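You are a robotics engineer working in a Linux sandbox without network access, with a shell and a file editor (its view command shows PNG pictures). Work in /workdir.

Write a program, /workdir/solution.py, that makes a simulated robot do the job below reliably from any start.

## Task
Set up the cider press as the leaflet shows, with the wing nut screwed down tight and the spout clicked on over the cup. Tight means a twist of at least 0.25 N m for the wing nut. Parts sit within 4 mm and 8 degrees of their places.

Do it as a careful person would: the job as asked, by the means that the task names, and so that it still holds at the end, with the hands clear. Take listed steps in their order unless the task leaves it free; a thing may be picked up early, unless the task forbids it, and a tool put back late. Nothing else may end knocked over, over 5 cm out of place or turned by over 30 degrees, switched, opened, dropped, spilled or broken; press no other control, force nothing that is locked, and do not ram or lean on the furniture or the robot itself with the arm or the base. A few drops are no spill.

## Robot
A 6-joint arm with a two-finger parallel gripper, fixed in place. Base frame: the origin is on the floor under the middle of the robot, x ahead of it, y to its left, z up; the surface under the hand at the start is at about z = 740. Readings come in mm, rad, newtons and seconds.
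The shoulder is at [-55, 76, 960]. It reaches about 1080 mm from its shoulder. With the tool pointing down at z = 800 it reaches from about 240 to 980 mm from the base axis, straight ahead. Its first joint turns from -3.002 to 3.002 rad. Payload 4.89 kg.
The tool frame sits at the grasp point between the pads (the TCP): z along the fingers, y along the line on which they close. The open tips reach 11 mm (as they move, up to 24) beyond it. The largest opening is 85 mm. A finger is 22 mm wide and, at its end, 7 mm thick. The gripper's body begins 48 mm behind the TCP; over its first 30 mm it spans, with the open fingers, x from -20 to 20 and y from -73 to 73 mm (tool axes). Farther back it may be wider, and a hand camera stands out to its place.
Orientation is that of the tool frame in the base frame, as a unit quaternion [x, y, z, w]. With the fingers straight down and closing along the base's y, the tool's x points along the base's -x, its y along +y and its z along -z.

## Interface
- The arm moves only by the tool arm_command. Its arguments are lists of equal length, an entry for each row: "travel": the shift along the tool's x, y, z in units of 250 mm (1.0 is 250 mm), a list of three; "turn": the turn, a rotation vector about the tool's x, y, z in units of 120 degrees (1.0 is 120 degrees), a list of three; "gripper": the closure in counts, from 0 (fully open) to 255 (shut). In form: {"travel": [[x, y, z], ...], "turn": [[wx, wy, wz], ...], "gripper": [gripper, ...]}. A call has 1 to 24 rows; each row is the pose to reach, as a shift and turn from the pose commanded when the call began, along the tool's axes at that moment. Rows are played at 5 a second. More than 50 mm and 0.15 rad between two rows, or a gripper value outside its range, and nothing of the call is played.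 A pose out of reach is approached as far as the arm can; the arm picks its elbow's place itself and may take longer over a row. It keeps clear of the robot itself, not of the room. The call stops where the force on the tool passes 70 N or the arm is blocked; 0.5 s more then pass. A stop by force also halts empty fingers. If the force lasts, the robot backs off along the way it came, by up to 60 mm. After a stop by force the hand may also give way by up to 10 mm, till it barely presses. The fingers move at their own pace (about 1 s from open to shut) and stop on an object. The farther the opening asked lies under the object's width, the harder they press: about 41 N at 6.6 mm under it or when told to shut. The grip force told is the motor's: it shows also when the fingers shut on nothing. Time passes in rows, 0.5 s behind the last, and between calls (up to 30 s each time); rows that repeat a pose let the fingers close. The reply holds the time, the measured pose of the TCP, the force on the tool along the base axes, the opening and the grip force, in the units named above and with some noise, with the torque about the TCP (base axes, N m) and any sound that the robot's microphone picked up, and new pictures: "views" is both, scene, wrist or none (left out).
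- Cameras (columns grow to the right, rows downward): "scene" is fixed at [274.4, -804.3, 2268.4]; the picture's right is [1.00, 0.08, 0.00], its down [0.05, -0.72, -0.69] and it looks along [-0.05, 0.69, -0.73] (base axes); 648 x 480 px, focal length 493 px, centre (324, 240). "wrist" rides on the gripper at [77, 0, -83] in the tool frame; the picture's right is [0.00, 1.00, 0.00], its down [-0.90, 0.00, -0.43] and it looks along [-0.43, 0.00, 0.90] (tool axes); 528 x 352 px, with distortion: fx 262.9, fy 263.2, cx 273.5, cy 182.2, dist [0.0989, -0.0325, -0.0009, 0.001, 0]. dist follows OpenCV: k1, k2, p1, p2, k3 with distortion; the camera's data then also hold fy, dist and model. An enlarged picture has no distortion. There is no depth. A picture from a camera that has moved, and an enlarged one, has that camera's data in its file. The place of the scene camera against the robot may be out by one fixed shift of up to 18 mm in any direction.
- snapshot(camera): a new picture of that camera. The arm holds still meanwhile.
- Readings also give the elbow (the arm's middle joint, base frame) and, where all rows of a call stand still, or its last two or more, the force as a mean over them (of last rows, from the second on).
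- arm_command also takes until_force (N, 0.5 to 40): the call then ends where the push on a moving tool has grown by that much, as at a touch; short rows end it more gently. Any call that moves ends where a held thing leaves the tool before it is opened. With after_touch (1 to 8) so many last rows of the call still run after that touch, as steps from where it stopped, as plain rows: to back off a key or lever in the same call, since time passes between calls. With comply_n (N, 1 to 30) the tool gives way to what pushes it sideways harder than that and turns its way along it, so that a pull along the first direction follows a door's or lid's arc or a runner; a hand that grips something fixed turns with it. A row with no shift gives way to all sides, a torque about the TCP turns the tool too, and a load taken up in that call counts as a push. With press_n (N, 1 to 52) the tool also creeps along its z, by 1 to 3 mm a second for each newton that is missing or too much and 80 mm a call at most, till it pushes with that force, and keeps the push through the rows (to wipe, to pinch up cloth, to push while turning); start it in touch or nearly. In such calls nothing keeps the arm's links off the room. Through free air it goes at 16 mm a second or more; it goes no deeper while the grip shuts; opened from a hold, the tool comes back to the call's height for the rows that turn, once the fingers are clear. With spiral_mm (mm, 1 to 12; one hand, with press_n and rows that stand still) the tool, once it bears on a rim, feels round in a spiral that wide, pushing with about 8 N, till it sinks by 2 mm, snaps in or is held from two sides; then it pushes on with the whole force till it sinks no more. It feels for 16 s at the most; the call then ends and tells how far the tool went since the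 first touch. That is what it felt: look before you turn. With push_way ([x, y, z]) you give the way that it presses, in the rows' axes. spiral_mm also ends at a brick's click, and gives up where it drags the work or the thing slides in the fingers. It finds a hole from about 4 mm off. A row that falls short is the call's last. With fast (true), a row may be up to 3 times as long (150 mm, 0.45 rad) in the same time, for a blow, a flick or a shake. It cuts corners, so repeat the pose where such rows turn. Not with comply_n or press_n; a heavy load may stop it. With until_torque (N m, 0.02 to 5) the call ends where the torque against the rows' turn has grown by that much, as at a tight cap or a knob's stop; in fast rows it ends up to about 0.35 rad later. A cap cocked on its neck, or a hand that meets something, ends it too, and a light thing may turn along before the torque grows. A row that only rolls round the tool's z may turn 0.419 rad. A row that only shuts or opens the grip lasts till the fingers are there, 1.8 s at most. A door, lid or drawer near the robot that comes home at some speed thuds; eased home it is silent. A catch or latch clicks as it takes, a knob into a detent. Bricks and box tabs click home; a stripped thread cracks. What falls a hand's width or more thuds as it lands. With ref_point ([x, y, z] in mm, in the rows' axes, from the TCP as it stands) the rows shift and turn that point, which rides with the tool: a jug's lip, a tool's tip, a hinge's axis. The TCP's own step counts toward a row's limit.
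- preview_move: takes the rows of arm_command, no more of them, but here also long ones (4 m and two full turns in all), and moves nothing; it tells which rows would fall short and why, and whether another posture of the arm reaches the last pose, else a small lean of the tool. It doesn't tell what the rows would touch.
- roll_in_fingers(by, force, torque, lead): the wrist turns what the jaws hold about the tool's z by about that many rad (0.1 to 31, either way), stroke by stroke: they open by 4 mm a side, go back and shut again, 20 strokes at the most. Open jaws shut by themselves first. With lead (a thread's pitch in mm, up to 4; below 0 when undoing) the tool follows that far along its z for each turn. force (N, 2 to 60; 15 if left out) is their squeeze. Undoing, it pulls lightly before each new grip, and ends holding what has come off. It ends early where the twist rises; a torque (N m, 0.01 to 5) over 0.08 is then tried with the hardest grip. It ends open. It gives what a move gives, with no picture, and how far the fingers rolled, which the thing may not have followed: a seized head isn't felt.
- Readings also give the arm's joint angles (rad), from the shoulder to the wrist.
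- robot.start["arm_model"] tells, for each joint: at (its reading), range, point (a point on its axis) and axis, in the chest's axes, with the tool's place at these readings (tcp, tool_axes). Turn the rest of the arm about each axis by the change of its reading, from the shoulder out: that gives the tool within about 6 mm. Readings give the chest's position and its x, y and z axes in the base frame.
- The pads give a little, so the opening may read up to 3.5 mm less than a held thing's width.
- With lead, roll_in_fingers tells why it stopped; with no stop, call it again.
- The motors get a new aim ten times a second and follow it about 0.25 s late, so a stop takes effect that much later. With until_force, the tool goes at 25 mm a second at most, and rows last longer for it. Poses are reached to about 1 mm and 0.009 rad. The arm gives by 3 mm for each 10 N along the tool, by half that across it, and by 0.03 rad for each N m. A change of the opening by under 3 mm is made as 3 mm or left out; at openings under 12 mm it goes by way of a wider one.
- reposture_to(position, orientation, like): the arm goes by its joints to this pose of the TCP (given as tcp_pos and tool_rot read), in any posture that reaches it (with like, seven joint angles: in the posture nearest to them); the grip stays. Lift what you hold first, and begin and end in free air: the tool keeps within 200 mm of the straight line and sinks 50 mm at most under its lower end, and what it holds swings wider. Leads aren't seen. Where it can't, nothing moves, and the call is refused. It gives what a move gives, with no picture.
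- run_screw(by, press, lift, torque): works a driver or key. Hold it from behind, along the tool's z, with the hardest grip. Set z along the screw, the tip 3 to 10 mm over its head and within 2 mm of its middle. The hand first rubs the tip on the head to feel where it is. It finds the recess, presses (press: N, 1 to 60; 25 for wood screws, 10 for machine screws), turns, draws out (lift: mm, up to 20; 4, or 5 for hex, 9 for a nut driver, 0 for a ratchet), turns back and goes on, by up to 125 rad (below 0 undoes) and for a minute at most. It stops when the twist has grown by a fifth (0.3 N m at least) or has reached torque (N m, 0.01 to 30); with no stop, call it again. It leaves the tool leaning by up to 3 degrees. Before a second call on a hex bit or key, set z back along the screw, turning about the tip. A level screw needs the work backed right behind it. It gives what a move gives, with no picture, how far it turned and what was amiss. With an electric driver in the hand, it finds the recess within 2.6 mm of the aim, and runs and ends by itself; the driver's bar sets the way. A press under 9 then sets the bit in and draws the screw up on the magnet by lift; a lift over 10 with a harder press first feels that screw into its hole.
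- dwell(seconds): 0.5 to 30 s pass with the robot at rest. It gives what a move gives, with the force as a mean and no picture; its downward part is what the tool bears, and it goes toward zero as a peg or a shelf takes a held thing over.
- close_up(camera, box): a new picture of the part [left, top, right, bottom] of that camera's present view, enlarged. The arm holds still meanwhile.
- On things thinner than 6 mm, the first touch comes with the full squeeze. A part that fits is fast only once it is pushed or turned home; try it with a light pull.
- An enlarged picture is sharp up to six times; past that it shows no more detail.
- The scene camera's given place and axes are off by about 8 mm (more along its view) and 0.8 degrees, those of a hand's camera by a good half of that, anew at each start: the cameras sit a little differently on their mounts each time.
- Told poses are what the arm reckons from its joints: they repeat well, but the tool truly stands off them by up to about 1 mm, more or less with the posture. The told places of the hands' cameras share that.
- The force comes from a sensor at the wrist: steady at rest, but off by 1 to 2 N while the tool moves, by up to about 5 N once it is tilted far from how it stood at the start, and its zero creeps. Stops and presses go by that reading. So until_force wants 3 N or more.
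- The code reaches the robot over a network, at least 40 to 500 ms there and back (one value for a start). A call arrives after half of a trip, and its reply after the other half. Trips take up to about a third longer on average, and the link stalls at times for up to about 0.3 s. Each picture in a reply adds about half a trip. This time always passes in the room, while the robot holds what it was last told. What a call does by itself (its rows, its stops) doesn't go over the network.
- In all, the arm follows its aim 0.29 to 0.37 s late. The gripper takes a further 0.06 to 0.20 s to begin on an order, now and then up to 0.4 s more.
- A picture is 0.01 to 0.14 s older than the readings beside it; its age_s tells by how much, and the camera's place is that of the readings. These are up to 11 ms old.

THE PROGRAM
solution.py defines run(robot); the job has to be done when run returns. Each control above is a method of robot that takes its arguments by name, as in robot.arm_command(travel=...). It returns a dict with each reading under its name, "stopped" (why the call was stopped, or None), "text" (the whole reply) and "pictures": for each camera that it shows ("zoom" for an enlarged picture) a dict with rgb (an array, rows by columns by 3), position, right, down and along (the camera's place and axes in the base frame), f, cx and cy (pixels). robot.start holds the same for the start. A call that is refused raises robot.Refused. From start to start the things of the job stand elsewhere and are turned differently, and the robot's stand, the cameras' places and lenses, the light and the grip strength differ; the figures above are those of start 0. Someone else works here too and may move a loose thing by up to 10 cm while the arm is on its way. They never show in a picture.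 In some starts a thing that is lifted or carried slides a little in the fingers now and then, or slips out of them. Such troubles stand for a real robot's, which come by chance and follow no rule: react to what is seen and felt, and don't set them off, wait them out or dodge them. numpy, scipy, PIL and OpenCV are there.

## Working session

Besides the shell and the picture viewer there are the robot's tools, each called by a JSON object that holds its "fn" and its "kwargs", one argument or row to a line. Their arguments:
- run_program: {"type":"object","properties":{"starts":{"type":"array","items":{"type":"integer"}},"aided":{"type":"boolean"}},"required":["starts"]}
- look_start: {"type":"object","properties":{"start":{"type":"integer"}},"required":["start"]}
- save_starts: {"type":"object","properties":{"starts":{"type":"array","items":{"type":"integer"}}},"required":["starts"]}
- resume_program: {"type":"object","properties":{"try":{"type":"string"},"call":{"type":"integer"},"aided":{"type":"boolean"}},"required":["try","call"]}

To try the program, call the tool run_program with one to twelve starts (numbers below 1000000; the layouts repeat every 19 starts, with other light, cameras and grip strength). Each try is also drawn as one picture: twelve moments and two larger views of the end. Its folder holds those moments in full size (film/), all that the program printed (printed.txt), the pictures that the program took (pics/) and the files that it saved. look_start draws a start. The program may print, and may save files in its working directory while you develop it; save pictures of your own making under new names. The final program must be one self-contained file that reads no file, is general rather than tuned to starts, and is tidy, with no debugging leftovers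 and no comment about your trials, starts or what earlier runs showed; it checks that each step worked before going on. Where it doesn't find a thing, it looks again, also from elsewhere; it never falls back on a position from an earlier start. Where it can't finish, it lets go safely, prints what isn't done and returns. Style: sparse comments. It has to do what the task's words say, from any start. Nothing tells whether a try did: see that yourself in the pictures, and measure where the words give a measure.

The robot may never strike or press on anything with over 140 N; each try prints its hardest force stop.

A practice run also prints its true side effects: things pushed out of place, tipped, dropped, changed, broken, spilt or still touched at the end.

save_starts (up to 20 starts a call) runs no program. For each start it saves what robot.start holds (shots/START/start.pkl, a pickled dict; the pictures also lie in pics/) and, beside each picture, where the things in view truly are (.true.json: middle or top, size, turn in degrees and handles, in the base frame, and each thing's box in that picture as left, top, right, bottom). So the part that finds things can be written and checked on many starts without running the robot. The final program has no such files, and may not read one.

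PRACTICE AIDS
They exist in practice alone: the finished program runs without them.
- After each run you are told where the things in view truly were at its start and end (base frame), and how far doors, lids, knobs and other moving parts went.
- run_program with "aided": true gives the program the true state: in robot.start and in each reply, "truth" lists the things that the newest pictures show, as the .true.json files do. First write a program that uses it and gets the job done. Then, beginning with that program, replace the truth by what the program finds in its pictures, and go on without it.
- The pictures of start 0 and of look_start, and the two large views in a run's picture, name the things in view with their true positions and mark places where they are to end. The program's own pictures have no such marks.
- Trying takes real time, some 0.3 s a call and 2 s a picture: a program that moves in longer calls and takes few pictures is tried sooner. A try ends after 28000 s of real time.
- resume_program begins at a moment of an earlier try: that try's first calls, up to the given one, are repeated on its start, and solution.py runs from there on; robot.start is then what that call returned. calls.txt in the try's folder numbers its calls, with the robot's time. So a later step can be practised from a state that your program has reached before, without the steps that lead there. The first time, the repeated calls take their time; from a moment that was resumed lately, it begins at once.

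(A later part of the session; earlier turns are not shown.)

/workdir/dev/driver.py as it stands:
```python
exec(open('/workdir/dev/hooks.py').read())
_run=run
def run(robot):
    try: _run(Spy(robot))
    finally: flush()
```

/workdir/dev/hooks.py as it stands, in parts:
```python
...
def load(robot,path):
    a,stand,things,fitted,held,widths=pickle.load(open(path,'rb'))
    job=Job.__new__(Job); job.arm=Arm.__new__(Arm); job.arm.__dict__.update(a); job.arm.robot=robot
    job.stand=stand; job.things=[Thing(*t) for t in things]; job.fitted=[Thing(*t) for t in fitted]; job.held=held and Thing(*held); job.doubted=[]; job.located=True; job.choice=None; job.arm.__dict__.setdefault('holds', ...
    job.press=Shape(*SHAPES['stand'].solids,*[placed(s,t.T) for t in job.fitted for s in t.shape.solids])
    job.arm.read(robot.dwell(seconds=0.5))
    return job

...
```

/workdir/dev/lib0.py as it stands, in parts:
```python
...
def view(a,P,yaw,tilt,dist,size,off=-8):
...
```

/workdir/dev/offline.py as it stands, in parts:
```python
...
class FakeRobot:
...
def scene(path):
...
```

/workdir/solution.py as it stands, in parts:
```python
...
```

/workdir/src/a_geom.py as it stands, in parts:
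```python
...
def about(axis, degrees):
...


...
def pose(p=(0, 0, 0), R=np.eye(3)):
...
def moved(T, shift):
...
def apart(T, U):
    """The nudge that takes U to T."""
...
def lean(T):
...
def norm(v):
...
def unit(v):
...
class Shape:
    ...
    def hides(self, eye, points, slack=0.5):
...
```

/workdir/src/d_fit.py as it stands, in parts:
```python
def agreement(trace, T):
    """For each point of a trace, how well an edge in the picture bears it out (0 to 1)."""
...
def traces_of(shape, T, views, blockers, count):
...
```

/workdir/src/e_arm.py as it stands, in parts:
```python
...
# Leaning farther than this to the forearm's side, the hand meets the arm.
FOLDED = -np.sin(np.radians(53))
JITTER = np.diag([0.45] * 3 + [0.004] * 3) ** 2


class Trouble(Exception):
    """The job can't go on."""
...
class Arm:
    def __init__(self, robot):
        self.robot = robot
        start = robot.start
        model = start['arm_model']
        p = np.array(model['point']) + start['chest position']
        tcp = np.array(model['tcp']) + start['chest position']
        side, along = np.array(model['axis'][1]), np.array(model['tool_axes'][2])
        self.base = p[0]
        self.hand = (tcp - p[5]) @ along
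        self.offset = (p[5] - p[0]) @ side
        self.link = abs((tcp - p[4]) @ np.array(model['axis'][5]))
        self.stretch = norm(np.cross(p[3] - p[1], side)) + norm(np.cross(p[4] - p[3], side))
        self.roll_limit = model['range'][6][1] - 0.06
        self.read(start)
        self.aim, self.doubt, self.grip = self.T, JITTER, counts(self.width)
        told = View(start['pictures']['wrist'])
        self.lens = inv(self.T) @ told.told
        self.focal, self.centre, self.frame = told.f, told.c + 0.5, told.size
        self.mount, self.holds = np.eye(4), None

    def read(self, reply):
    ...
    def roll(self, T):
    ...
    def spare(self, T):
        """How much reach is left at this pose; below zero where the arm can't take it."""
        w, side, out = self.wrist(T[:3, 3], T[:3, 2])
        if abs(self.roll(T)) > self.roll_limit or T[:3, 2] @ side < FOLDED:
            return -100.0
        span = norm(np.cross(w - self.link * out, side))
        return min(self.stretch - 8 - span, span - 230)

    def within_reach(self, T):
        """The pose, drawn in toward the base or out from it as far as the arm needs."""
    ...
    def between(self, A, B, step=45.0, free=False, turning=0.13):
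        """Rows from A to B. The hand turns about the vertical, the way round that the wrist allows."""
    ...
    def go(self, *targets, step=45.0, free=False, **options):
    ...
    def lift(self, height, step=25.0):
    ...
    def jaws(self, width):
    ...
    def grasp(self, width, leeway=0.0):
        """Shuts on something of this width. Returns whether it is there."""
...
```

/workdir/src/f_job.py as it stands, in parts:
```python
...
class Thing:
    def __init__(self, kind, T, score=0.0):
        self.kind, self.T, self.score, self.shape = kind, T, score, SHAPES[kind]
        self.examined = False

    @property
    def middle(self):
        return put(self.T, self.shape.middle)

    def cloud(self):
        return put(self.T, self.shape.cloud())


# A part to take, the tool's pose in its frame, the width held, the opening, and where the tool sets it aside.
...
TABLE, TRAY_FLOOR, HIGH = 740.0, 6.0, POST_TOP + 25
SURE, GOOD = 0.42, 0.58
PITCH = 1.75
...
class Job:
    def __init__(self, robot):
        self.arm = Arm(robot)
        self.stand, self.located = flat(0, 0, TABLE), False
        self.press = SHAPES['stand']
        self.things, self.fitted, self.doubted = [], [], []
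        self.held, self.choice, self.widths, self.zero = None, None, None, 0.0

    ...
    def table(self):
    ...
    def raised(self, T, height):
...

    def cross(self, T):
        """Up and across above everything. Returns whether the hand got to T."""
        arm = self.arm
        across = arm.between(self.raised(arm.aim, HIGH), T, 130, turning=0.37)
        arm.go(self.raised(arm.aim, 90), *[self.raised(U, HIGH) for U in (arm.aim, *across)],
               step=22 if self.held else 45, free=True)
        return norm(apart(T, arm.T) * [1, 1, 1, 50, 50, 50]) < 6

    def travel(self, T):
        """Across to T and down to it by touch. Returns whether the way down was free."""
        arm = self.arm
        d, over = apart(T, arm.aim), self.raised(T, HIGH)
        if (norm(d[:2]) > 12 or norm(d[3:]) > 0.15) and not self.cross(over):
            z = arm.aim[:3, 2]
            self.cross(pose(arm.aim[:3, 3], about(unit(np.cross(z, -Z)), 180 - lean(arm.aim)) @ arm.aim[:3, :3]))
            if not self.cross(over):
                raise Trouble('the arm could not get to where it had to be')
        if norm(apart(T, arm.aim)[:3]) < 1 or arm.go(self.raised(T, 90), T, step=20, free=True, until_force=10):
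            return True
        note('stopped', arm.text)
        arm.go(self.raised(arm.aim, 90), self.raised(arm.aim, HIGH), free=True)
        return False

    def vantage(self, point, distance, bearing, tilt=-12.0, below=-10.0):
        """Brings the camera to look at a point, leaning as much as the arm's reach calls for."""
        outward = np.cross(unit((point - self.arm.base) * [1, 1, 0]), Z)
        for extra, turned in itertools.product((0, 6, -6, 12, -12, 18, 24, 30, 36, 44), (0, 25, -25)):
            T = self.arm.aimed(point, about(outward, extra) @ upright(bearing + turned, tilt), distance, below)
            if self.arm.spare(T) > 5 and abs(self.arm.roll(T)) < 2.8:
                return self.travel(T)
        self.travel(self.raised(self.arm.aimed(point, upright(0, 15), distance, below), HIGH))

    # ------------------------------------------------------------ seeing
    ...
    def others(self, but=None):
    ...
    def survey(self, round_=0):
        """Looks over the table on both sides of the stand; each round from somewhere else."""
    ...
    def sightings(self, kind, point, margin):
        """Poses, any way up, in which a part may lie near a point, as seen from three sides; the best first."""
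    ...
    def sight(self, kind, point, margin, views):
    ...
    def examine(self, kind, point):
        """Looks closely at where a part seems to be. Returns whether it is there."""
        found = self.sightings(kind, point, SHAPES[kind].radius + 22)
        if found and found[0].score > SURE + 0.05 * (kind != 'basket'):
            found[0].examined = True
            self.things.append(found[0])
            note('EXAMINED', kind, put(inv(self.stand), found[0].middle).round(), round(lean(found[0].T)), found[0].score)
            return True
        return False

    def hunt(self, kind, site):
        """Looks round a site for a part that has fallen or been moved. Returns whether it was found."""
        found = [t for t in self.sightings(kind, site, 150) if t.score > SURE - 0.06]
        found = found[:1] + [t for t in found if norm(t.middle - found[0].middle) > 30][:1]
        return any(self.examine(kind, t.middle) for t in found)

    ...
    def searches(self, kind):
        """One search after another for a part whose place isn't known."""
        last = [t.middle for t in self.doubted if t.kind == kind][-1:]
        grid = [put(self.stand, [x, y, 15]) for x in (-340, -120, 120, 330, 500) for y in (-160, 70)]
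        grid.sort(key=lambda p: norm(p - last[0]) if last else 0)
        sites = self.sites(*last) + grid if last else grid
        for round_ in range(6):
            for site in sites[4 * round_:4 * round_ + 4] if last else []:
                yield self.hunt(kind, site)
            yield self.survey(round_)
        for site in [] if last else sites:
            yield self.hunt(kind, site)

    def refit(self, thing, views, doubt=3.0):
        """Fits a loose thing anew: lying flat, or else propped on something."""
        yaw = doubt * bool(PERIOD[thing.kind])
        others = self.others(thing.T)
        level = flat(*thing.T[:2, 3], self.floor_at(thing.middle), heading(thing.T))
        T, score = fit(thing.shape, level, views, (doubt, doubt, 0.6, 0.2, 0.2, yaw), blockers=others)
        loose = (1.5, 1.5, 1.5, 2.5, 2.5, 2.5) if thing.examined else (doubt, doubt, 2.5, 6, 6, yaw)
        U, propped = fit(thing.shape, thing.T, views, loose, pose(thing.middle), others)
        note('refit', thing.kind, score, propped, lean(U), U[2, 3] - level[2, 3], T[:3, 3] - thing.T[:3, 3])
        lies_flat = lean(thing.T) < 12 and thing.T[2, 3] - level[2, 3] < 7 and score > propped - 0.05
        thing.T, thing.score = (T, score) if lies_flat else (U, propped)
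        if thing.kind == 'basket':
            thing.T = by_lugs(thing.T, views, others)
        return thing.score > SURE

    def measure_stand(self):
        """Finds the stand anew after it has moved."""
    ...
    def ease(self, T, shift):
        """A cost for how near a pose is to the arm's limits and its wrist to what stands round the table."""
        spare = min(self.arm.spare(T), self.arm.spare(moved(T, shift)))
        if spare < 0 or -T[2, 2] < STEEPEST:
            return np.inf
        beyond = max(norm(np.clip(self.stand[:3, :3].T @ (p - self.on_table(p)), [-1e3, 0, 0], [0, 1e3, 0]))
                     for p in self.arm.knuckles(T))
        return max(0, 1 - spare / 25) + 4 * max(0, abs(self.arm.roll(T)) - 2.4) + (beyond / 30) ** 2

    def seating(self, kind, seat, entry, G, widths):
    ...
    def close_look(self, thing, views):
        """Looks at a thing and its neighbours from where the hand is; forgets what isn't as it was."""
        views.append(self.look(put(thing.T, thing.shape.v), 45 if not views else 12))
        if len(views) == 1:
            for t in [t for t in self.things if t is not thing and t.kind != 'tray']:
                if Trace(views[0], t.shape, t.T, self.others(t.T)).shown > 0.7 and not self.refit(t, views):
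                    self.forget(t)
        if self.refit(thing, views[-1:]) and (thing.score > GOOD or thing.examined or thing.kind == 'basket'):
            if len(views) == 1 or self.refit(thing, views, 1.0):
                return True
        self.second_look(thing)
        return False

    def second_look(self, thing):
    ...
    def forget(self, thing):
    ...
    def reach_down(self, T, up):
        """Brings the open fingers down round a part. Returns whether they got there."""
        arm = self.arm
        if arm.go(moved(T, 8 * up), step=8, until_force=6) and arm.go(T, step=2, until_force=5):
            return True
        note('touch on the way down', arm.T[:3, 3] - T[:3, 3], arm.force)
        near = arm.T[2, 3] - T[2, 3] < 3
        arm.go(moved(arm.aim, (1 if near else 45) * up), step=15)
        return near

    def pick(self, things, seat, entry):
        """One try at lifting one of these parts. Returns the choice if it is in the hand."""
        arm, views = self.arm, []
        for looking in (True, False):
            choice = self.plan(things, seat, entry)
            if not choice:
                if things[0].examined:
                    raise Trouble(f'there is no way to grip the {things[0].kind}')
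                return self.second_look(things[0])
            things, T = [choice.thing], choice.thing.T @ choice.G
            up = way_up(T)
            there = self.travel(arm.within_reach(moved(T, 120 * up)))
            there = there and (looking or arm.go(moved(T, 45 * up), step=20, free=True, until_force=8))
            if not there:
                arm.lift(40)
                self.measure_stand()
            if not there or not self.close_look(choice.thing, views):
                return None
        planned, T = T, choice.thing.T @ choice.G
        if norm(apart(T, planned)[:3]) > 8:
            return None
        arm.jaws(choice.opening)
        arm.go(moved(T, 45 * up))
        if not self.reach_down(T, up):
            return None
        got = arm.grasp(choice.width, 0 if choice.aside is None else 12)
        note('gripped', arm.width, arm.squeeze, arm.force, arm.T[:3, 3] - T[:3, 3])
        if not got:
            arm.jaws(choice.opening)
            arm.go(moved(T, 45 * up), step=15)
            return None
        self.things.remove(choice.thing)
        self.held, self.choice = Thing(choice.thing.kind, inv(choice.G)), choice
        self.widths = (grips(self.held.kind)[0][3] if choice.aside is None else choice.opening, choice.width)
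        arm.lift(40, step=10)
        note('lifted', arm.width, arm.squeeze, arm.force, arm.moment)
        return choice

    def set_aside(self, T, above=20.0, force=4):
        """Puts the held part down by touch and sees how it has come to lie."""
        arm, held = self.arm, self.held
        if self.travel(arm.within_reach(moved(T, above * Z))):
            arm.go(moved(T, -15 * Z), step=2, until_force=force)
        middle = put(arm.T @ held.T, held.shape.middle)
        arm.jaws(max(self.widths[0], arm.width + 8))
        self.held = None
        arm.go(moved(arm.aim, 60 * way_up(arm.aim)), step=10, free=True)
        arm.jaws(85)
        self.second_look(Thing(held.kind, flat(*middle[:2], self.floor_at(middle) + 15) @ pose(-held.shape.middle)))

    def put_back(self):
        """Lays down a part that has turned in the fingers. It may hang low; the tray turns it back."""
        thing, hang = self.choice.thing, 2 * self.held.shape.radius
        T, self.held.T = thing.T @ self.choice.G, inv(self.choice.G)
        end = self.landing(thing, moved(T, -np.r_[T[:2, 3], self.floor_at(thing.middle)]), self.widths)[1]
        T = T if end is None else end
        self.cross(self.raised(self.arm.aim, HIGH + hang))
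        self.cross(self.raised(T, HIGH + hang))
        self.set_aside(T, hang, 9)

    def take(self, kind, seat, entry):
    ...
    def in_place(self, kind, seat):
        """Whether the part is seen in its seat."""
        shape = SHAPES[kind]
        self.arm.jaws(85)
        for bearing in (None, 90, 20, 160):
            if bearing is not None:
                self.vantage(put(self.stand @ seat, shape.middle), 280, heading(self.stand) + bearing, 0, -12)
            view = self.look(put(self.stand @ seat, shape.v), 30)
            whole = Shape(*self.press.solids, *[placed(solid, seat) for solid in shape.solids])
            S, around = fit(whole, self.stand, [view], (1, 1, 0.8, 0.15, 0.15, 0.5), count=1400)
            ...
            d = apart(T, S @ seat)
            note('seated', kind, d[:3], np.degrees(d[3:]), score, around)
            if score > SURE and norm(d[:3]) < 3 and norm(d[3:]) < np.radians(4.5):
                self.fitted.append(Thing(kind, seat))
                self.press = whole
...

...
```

View /tmp/s.png

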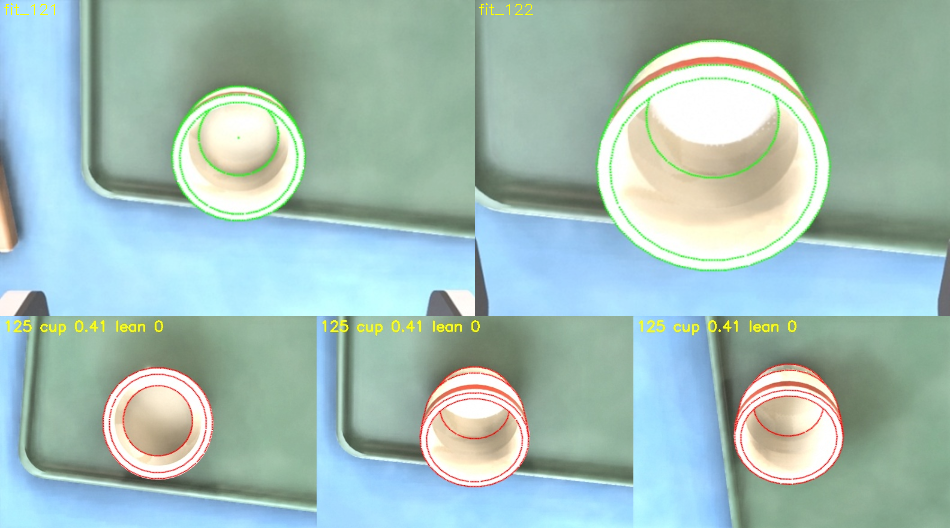

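```bash
cd /workdir; cp dev/driver.py solution.py; cat > /tmp/t5.py <<'E'
exec(open('/workdir/dev/offline.py').read())
import sys
def note(*a): pass
def parts(shape,T,views,others):
    A=[];O=[]
    for t in traces_of(shape,T,views,others,350):
        eye=put(inv(T),t.view.eye); side=unit(np.cross(t.points-eye,t.ways))
        O.append(~(shape.hides(eye,eye+3*(t.points+side-eye))&shape.hides(eye,eye+3*(t.points-side-eye)))); A.append(agreement(t,T))
    if not A: return 0,0,0
    A=np.concatenate(A);O=np.concatenate(O)
    return A.mean(),A[O].mean() if O.any() else 0,O.mean()
fs=sorted(glob.glob('/workdir/runs/02[468]*/sight_*.pkl'))
out=[]
for p in fs[int(sys.argv[1])::2]:
    job,kind,point,margin,views=scene(p)
    f=job.sight(kind,point,margin,views); keep_=[]
    for t in f:
        if all(norm(t.middle-u.middle)>6 or abs(lean(t.T)-lean(u.T))>25 for u in keep_): keep_.append(t)
    out.append((p,kind,margin,[(put(inv(job.stand),t.middle),lean(t.T),*parts(t.shape,t.T,views,job.others())) for t in keep_[:5]]))
    pickle.dump(out,open('/tmp/parts%s.pkl'%sys.argv[1],'wb'))
E
ls runs/02[468]*/sight_*.pkl | wc -l; export OMP_NUM_THREADS=1 OPENBLAS_NUM_THREADS=1; (timeout 560 python3 /tmp/t5.py 0 & timeout 560 python3 /tmp/t5.py 1; wait); cat > /tmp/t6.py <<'E'
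import pickle,numpy as np,collections
D=pickle.load(open('/tmp/parts0.pkl','rb'))+pickle.load(open('/tmp/parts1.pkl','rb'))
print(len(D))
low=[];fp=[]
for p,kind,margin,c in D:
    if not c: continue
    if c[0][2]<0.58: low.append((kind,p[14:-4],round(margin),c[0][0].round().astype(int).tolist(),round(c[0][1]),*np.round(c[0][2:],2).tolist()))
    fp+=[(round(x[3],2),round(x[2],2),kind,round(np.linalg.norm(x[0]-c[0][0])),round(x[1]),round(c[0][2],2),round(c[0][3],2)) for x in c[1:]]
for l in sorted(low): print(l)
print([tuple(float(y) if not isinstance(y,str) else y for y in x) for x in sorted(fp)[::-1][:16]])
print([tuple(float(y) if not isinstance(y,str) else y for y in x) for x in sorted(x for x in fp if x[3]>25)[::-1][:10]])
E
python3 /tmp/t6.py
```

```text
102
102
('block', '028_start31/sight_061', 150, [402, -128, 45], 69, 0.33, 0.43, 0.58)
('block', '028_start31/sight_064', 66, [380, -176, 59], 86, 0.24, 0.29, 0.71)
('block', '028_start31/sight_067', 150, [526, 60, 40], 77, 0.35, 0.47, 0.58)
('cup', '028_start39/sight_086', 56, [-210, 27, 27], 1, 0.41, 0.61, 0.41)
('cup', '028_start39/sight_089', 150, [-210, 27, 28], 2, 0.41, 0.57, 0.42)
('cup', '028_start39/sight_092', 56, [-210, 27, 26], 0, 0.4, 0.58, 0.41)
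('cup', '028_start39/sight_095', 150, [-209, 27, 28], 2, 0.4, 0.57, 0.41)
('cup', '028_start39/sight_098', 56, [-210, 27, 27], 0, 0.41, 0.6, 0.4)
('cup', '028_start39/sight_101', 150, [-210, 27, 28], 0, 0.44, 0.59, 0.41)
('cup', '028_start39/sight_104', 56, [-210, 27, 27], 1, 0.43, 0.64, 0.41)
('cup', '028_start39/sight_107', 150, [-210, 27, 28], 1, 0.45, 0.67, 0.42)
('cup', '028_start39/sight_110', 56, [-210, 27, 27], 1, 0.41, 0.6, 0.41)
('cup', '028_start39/sight_113', 150, [-2, -126, 24], 28, 0.39, 0.4, 0.4)
('cup', '028_start39/sight_116', 56, [1, -124, 36], 174, 0.36, 0.44, 0.64)
('cup', '028_start39/sight_125', 56, [-210, 27, 27], 0, 0.42, 0.62, 0.41)
('cup', '028_start39/sight_128', 150, [-210, 27, 28], 2, 0.4, 0.57, 0.41)
('cup', '028_start39/sight_131', 56, [-210, 27, 27], 1, 0.43, 0.63, 0.41)
('pressure plate', '028_start41/sight_074', 57, [414, -38, 40], 72, 0.24, 0.3, 0.66)
('spout', '028_start37/sight_094', 150, [-125, 24, 11], 139, 0.53, 0.55, 0.66)
('wing nut', '024_start26/sight_070', 150, [544, 99, 15], 67, 0.24, 0.23, 0.52)
('wing nut', '024_start26/sight_073', 150, [161, 74, 35], 103, 0.27, 0.27, 0.61)
('wing nut', '024_start26/sight_076', 150, [529, 133, 31], 67, 0.17, 0.21, 0.59)
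('wing nut', '024_start26/sight_079', 150, [127, 0, 19], 177, 0.31, 0.39, 0.71)
('wing nut', '024_start30/sight_079', 150, [36, -131, 17], 73, 0.3, 0.31, 0.68)
('wing nut', '024_start30/sight_088', 150, [-203, 19, 31], 132, 0.23, 0.21, 0.61)
('wing nut', '024_start30/sight_091', 150, [28, -129, 31], 78, 0.28, 0.3, 0.67)
('wing nut', '024_start30/sight_100', 150, [-203, 17, 31], 133, 0.19, 0.18, 0.61)
[(0.69, 0.64, 'basket', 0.0, 0.0, 0.67, 0.66), (0.67, 0.49, 'block', 6.0, 1.0, 0.8, 0.87), (0.66, 0.58, 'basket', 0.0, 21.0, 0.62, 0.63), (0.66, 0.48, 'block', 6.0, 0.0, 0.79, 0.88), (0.63, 0.62, 'basket', 0.0, 180.0, 0.64, 0.7), (0.62, 0.49, 'block', 6.0, 0.0, 0.77, 0.79), (0.62, 0.47, 'block', 6.0, 1.0, 0.82, 0.88), (0.61, 0.57, 'half board', 8.0, 165.0, 0.73, 0.79), (0.6, 0.5, 'block', 0.0, 11.0, 0.75, 0.74), (0.6, 0.45, 'block', 14.0, 16.0, 0.8, 0.87), (0.59, 0.42, 'block', 11.0, 29.0, 0.8, 0.87), (0.58, 0.44, 'block', 9.0, 13.0, 0.77, 0.8), (0.58, 0.43, 'block', 8.0, 9.0, 0.61, 0.69), (0.58, 0.42, 'cup', 31.0, 178.0, 0.41, 0.61), (0.57, 0.52, 'cup', 9.0, 167.0, 0.74, 0.83), (0.57, 0.46, 'block', 4.0, 62.0, 0.77, 0.8)]
[(0.58, 0.42, 'cup', 31.0, 178.0, 0.41, 0.61), (0.52, 0.42, 'block', 27.0, 7.0, 0.79, 0.88), (0.5, 0.41, 'block', 35.0, 88.0, 0.76, 0.78), (0.5, 0.41, 'block', 27.0, 7.0, 0.76, 0.78), (0.47, 0.39, 'block', 27.0, 10.0, 0.61, 0.69), (0.46, 0.38, 'block', 37.0, 88.0, 0.77, 0.79), (0.46, 0.37, 'cup', 30.0, 174.0, 0.43, 0.64), (0.44, 0.37, 'half board', 36.0, 104.0, 0.69, 0.65), (0.43, 0.39, 'pressure plate', 160.0, 74.0, 0.75, 0.75), (0.43, 0.39, 'block', 29.0, 3.0, 0.74, 0.8)]
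```

```bash
cd /workdir; python3 - <<'E'
p='src/e_arm.py'; s=open(p).read()
s=s.replace('''        self.stretch = norm(np.cross(p[3] - p[1], side)) + norm(np.cross(p[4] - p[3], side))
''','''        self.upper, self.fore = norm(np.cross(p[3] - p[1], side)), norm(np.cross(p[4] - p[3], side))
''')
s=s.replace('''        span = norm(np.cross(w - self.link * out, side))
        return min(self.stretch - 8 - span, span - 230)
''','''        ahead = np.cross(side, Z)
        x, z = np.array([ahead, Z]) @ (w - self.link * out)
        span = np.hypot(x, z)
        back = np.arccos(min(1, (self.upper ** 2 + span ** 2 - self.fore ** 2) / (2 * self.upper * span))) - np.arctan2(x, z)
        to_mast = (MAST_LEAN - back) * self.upper if np.arctan2(ahead[1], ahead[0]) > MAST_TURN else np.inf
        return min(self.upper + self.fore - 8 - span, span - 230, to_mast)
''')
s=s.replace('''FOLDED = -np.sin(np.radians(53))
''','''FOLDED = -np.sin(np.radians(53))
# Turned beyond the one angle, the upper arm may lean back by the other before it meets the robot's mast.
MAST_TURN, MAST_LEAN = 0.52, 0.26
''')
open(p,'w').write(s)

p='src/f_job.py'; s=open(p).read()
s=s.replace("SURE, GOOD = 0.42, 0.58","FAINT, SURE, GOOD = 0.34, 0.42, 0.58")
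s=s.replace("self.things, self.fitted, self.doubted = [], [], []","self.things, self.fitted, self.doubted, self.unsure = [], [], [], []")
a=s.index("    def cross(self, T):"); b=s.index("    def vantage(")
s=s[:a]+'''    def cross(self, T):
        """Up and across above everything, if need be by way of an upright hand. Returns whether it got to T."""
        arm = self.arm
        for target in (T, None, T):
            level = about(unit(np.cross(Z, arm.aim[:3, 2])), 180 - lean(arm.aim)) @ arm.aim[:3, :3]
            end = self.raised(pose(arm.aim[:3, 3], level), HIGH) if target is None else target
            across = arm.between(self.raised(arm.aim, HIGH), end, 130, turning=0.37)
            arm.go(self.raised(arm.aim, 90), *[self.raised(U, HIGH) for U in (arm.aim, *across)],
                   step=22 if self.held else 45, free=True)
            if norm(apart(T, arm.T) * [1, 1, 1, 50, 50, 50]) < 6:
                return True
            note('NOT THERE', arm.text[-300:])
        return False

    def travel(self, T, force=10):
        """Across to T and down to it by touch. Returns whether the way was free."""
        arm = self.arm
        d = apart(T, arm.aim)
        if (norm(d[:2]) > 12 or norm(d[3:]) > 0.15) and not self.cross(self.raised(T, HIGH)):
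            return False
        if norm(apart(T, arm.aim)[:3]) < 1 or arm.go(self.raised(T, 90), T, step=20, free=True, until_force=force):
            return True
        note('STOPPED', arm.text)
        arm.go(self.raised(arm.aim, 90), self.raised(arm.aim, HIGH), free=True)
        return False

'''.replace(", force=10","").replace("until_force=force","until_force=10")+s[b:]
s=s.replace('''            if self.arm.spare(T) > 5 and abs(self.arm.roll(T)) < 2.8:
                return self.travel(T)
''','''            if self.arm.spare(T) > 5 and abs(self.arm.roll(T)) < 2.8:
                self.travel(T)
                return
''')
old=s[s.index("        found = self.sightings(kind, point, SHAPES[kind].radius + 22)"):s.index("    def hunt(")]
s=s.replace(old,'''        for thing in self.sightings(kind, point, SHAPES[kind].radius + 22)[:1]:
            thing.examined = True
            note('EXAMINED', kind, put(inv(self.stand), thing.middle).round(), round(lean(thing.T)), thing.score)
            if thing.plain:
                self.things.append(thing)
                return True
            self.unsure.append(thing)
        return False

    def venture(self, kind):
        """Takes the best of the faint finds for the part; the grip will tell."""
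        tried = [t.middle for t in self.doubted if t.examined]
        faint = [t for t in self.unsure if t.kind == kind and t.score > FAINT and all(norm(t.middle - p) > 8 for p in tried)]
        self.things += sorted(faint, key=lambda t: -t.score)[:1]
        note('VENTURE', len(faint))

''')
s=s.replace("if t.score > SURE - 0.06]","if t.score > FAINT]")
s=s.replace('''    def cloud(self):
        return put(self.T, self.shape.cloud())
''','''    @property
    def plain(self):
        """Whether the pictures leave no doubt that it is there."""
        return self.score > SURE + 0.05 * (self.kind != 'basket')

    def cloud(self):
        return put(self.T, self.shape.cloud())
''')
s=s.replace('''        grid.sort(key=lambda p: norm(p - last[0]) if last else 0)
        sites = self.sites(*last) + grid if last else grid
        for round_ in range(6):
            for site in sites[4 * round_:4 * round_ + 4] if last else []:
                yield self.hunt(kind, site)
            yield self.survey(round_)
        for site in [] if last else sites:
            yield self.hunt(kind, site)
''','''        grid.sort(key=lambda p: norm(p - last[0]) if last else 0)
        sites = self.sites(*last) + grid if last else [None] * 6 + grid
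        for round_ in range(6):
            for site in sites[3 * round_:3 * round_ + 3]:
                if site is not None:
                    yield self.hunt(kind, site)
            yield self.survey(round_)
            yield self.venture(kind)
''')
s=s.replace('''        """Fits a loose thing anew: lying flat, or else propped on something."""
''','''        """Fits a loose thing anew: lying flat, or else propped on something. Returns how well it is borne out."""
''')
s=s.replace("        return thing.score > SURE\n\n    def measure_stand","        return thing.score\n\n    def measure_stand")
s=s.replace(".shown > 0.7 and not self.refit(t, views):",".shown > 0.7 and self.refit(t, views) < FAINT:")
s=s.replace('''        if self.refit(thing, views[-1:]) and (thing.score > GOOD or thing.examined or thing.kind == 'basket'):
            if len(views) == 1 or self.refit(thing, views, 1.0):
                return True
''','''        least = min(SURE, 0.85 * thing.score) if thing.examined else SURE if thing.kind == 'basket' else GOOD
        if self.refit(thing, views[-1:]) > least and (len(views) == 1 or self.refit(thing, views, 1.0) > min(least, SURE)):
            return True
''')
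s=s.replace('''                if things[0].examined:
                    raise Trouble(f'there is no way to grip the {things[0].kind}')
                return self.second_look(things[0])
''','''                if things[0].examined and things[0].plain:
                    raise Trouble(f'there is no way to grip the {things[0].kind}')
                return self.forget(things[0]) if things[0].examined else self.second_look(things[0])
''')
s=s.replace('''        if not self.reach_down(T, up):
            return None
        got = arm.grasp(choice.width, 0 if choice.aside is None else 12)
        note('gripped', arm.width, arm.squeeze, arm.force, arm.T[:3, 3] - T[:3, 3])
        if not got:
            arm.jaws(choice.opening)
            arm.go(moved(T, 45 * up), step=15)
            return None
        self.things.remove(choice.thing)
''','''        if not (self.reach_down(T, up) and arm.grasp(choice.width, 0 if choice.aside is None else 12)):
            note('MISSED', arm.width, arm.squeeze, arm.force, arm.T[:3, 3] - T[:3, 3])
            arm.jaws(choice.opening)
            arm.go(moved(T, 45 * up), step=15)
            return self.second_look(choice.thing)
        note('gripped', arm.width, arm.squeeze, arm.force, arm.T[:3, 3] - T[:3, 3])
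        self.things.remove(choice.thing)
        self.unsure = []
''')
s=s.replace('''        near = arm.T[2, 3] - T[2, 3] < 3
        arm.go(moved(arm.aim, (1 if near else 45) * up), step=15)
        return near
''','''        near = arm.T[2, 3] - T[2, 3] < 3
        arm.go(moved(arm.aim, up))
        return near
''')
s=s.replace('''        if self.travel(arm.within_reach(moved(T, above * Z))):
            arm.go(moved(T, -15 * Z), step=2, until_force=force)
''','''        self.cross(self.raised(T, HIGH + above))
        if arm.go(arm.within_reach(moved(T, (above + 20) * Z)), step=20, free=True, until_force=8):
            arm.go(moved(T, -15 * Z), step=2, until_force=force)
''')
s=s.replace("def set_aside(self, T, above=20.0, force=4):","def set_aside(self, T, hang=0.0, force=4):").replace("HIGH + above","HIGH + hang").replace("(above + 20)","(hang + 20)")
s=s.replace('''        self.cross(self.raised(T, HIGH + hang))
        self.set_aside(T, hang, 9)
''','''        self.set_aside(T, hang, 9)
''')
s=s.replace("if score > SURE and norm(d[:3]) < 3 and norm(d[3:]) < np.radians(4.5):","if score > min(SURE, 0.8 * self.choice.thing.score) and norm(d[:3]) < 3 and norm(d[3:]) < np.radians(4.5):")
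open(p,'w').write(s)
E
sed -i 's/job.doubted=\[\]; /job.doubted=[]; job.unsure=[]; /' dev/hooks.py; sed -n '/def second_look/,/def take/p' src/f_job.py; cat > /tmp/t7.py <<'E'
exec(open('/workdir/dev/offline.py').read())
arm=Arm(FakeRobot(0))
T=pose([256.8, 369.1, 1041.9],Rotation.from_quat([-0.38, 0.919, 0.039, 0.093]).as_matrix()); print(arm.spare(T),arm.upper,arm.fore)
T=pose([344.3, 456.1, 1056.8],Rotation.from_quat([-0.381, 0.919, -0.041, -0.095]).as_matrix()); print(arm.spare(T))
print(180-lean(pose(R=about(unit(np.cross(Z,T[:3,2])),180-lean(T))@T[:3,:3])))
E
python3 /tmp/t7.py
```

```text
    def second_look(self, thing):
        self.forget(thing)
        if not self.examine(thing.kind, thing.middle):
            self.hunt(thing.kind, thing.middle)

    def forget(self, thing):
        self.things = [t for t in self.things if t is not thing]
        self.doubted.append(thing)

    def reach_down(self, T, up):
        """Brings the open fingers down round a part. Returns whether they got there."""
        arm = self.arm
        if arm.go(moved(T, 8 * up), step=8, until_force=6) and arm.go(T, step=2, until_force=5):
            return True
        note('touch on the way down', arm.T[:3, 3] - T[:3, 3], arm.force)
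        near = arm.T[2, 3] - T[2, 3] < 3
        arm.go(moved(arm.aim, up))
        return near

    def pick(self, things, seat, entry):
        """One try at lifting one of these parts. Returns the choice if it is in the hand."""
        arm, views = self.arm, []
        for looking in (True, False):
            choice = self.plan(things, seat, entry)
            if not choice:
                if things[0].examined and things[0].plain:
                    raise Trouble(f'there is no way to grip the {things[0].kind}')
                return self.forget(things[0]) if things[0].examined else self.second_look(things[0])
            things, T = [choice.thing], choice.thing.T @ choice.G
            up = way_up(T)
            there = self.travel(arm.within_reach(moved(T, 120 * up)))
            there = there and (looking or arm.go(moved(T, 45 * up), step=20, free=True, until_force=8))
            if not there:
                arm.lift(40)
                self.measure_stand()
            if not there or not self.close_look(choice.thing, views):
                return None
        planned, T = T, choice.thing.T @ choice.G
        if norm(apart(T, planned)[:3]) > 8:
            return None
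        arm.jaws(choice.opening)
        arm.go(moved(T, 45 * up))
        if not (self.reach_down(T, up) and arm.grasp(choice.width, 0 if choice.aside is None else 12)):
            note('MISSED', arm.width, arm.squeeze, arm.force, arm.T[:3, 3] - T[:3, 3])
            arm.jaws(choice.opening)
            arm.go(moved(T, 45 * up), step=15)
            return self.second_look(choice.thing)
        note('gripped', arm.width, arm.squeeze, arm.force, arm.T[:3, 3] - T[:3, 3])
        self.things.remove(choice.thing)
        self.unsure = []
        self.held, self.choice = Thing(choice.thing.kind, inv(choice.G)), choice
        self.widths = (grips(self.held.kind)[0][3] if choice.aside is None else choice.opening, choice.width)
        arm.lift(40, step=10)
        note('lifted', arm.width, arm.squeeze, arm.force, arm.moment)
        return choice

    def set_aside(self, T, hang=0.0, force=4):
        """Puts the held part down by touch and sees how it has come to lie."""
        arm, held = self.arm, self.held
        self.cross(self.raised(T, HIGH + hang))
        if arm.go(arm.within_reach(moved(T, (hang + 20) * Z)), step=20, free=True, until_force=8):
            arm.go(moved(T, -15 * Z), step=2, until_force=force)
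        middle = put(arm.T @ held.T, held.shape.middle)
        arm.jaws(max(self.widths[0], arm.width + 8))
        self.held = None
        arm.go(moved(arm.aim, 60 * way_up(arm.aim)), step=10, free=True)
        arm.jaws(85)
        self.second_look(Thing(held.kind, flat(*middle[:2], self.floor_at(middle) + 15) @ pose(-held.shape.middle)))

    def put_back(self):
        """Lays down a part that has turned in the fingers. It may hang low; the tray turns it back."""
        thing, hang = self.choice.thing, 2 * self.held.shape.radius
        T, self.held.T = thing.T @ self.choice.G, inv(self.choice.G)
        end = self.landing(thing, moved(T, -np.r_[T[:2, 3], self.floor_at(thing.middle)]), self.widths)[1]
        T = T if end is None else end
        self.cross(self.raised(self.arm.aim, HIGH + hang))
        self.set_aside(T, hang, 9)

    def take(self, kind, seat, entry):
-19.751862165934803 425.01654065508325 391.97297989159927
196.89729523072415
8.537736562175269e-07
```

```bash
cd /workdir; python3 - <<'E'
p='src/f_job.py'; s=open(p).read()
s=s.replace('''        if arm.go(arm.within_reach(moved(T, (hang + 20) * Z)), step=20, free=True, until_force=8):
            arm.go''','''        free = arm.force[2]
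        arm.go(arm.within_reach(moved(T, (hang + 20) * Z)), step=20, free=True, until_force=8)
        if arm.force[2] - free < 5:
            arm.go''')
s=s.replace("self.things, self.fitted, self.doubted, self.unsure = [], [], [], []","self.things, self.fitted, self.doubted, self.unsure, self.failed = [], [], [], [], []")
s=s.replace('''        self.unsure = []
        self.held''','''        self.unsure, self.failed = [], []
        self.held''')
s=s.replace('''            if not there:
                arm.lift(40)
''','''            if not there:
                self.failed.append(T)
                arm.lift(40)
''')
s=s.replace('''            arm.go(moved(T, 45 * up), step=15)
            return self.second_look''','''            arm.go(moved(T, 45 * up), step=15)
            self.failed.append(T)
            return self.second_look''')
s=s.replace('''        """A cost for how near a pose is to the arm's limits and its wrist to what stands round the table."""''','''        """A cost for how near a pose is to the arm's limits, to what stands round the table, and to grips that failed."""''')
s=s.replace('''        return max(0, 1 - spare / 25) + 4 * max(0, abs(self.arm.roll(T)) - 2.4) + (beyond / 30) ** 2
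''','''        failures = sum(norm(apart(T, F) * [1, 1, 1, 40, 40, 40]) < 20 for F in self.failed)
        return max(0, 1 - spare / 25) + 4 * max(0, abs(self.arm.roll(T)) - 2.4) + (beyond / 30) ** 2 + 2 * failures
''')
open(p,'w').write(s)
E
sed -i 's/job.unsure=\[\]; /job.unsure=[]; job.failed=[]; /' dev/hooks.py; cp dev/driver.py solution.py
```

```text
(no output)
```

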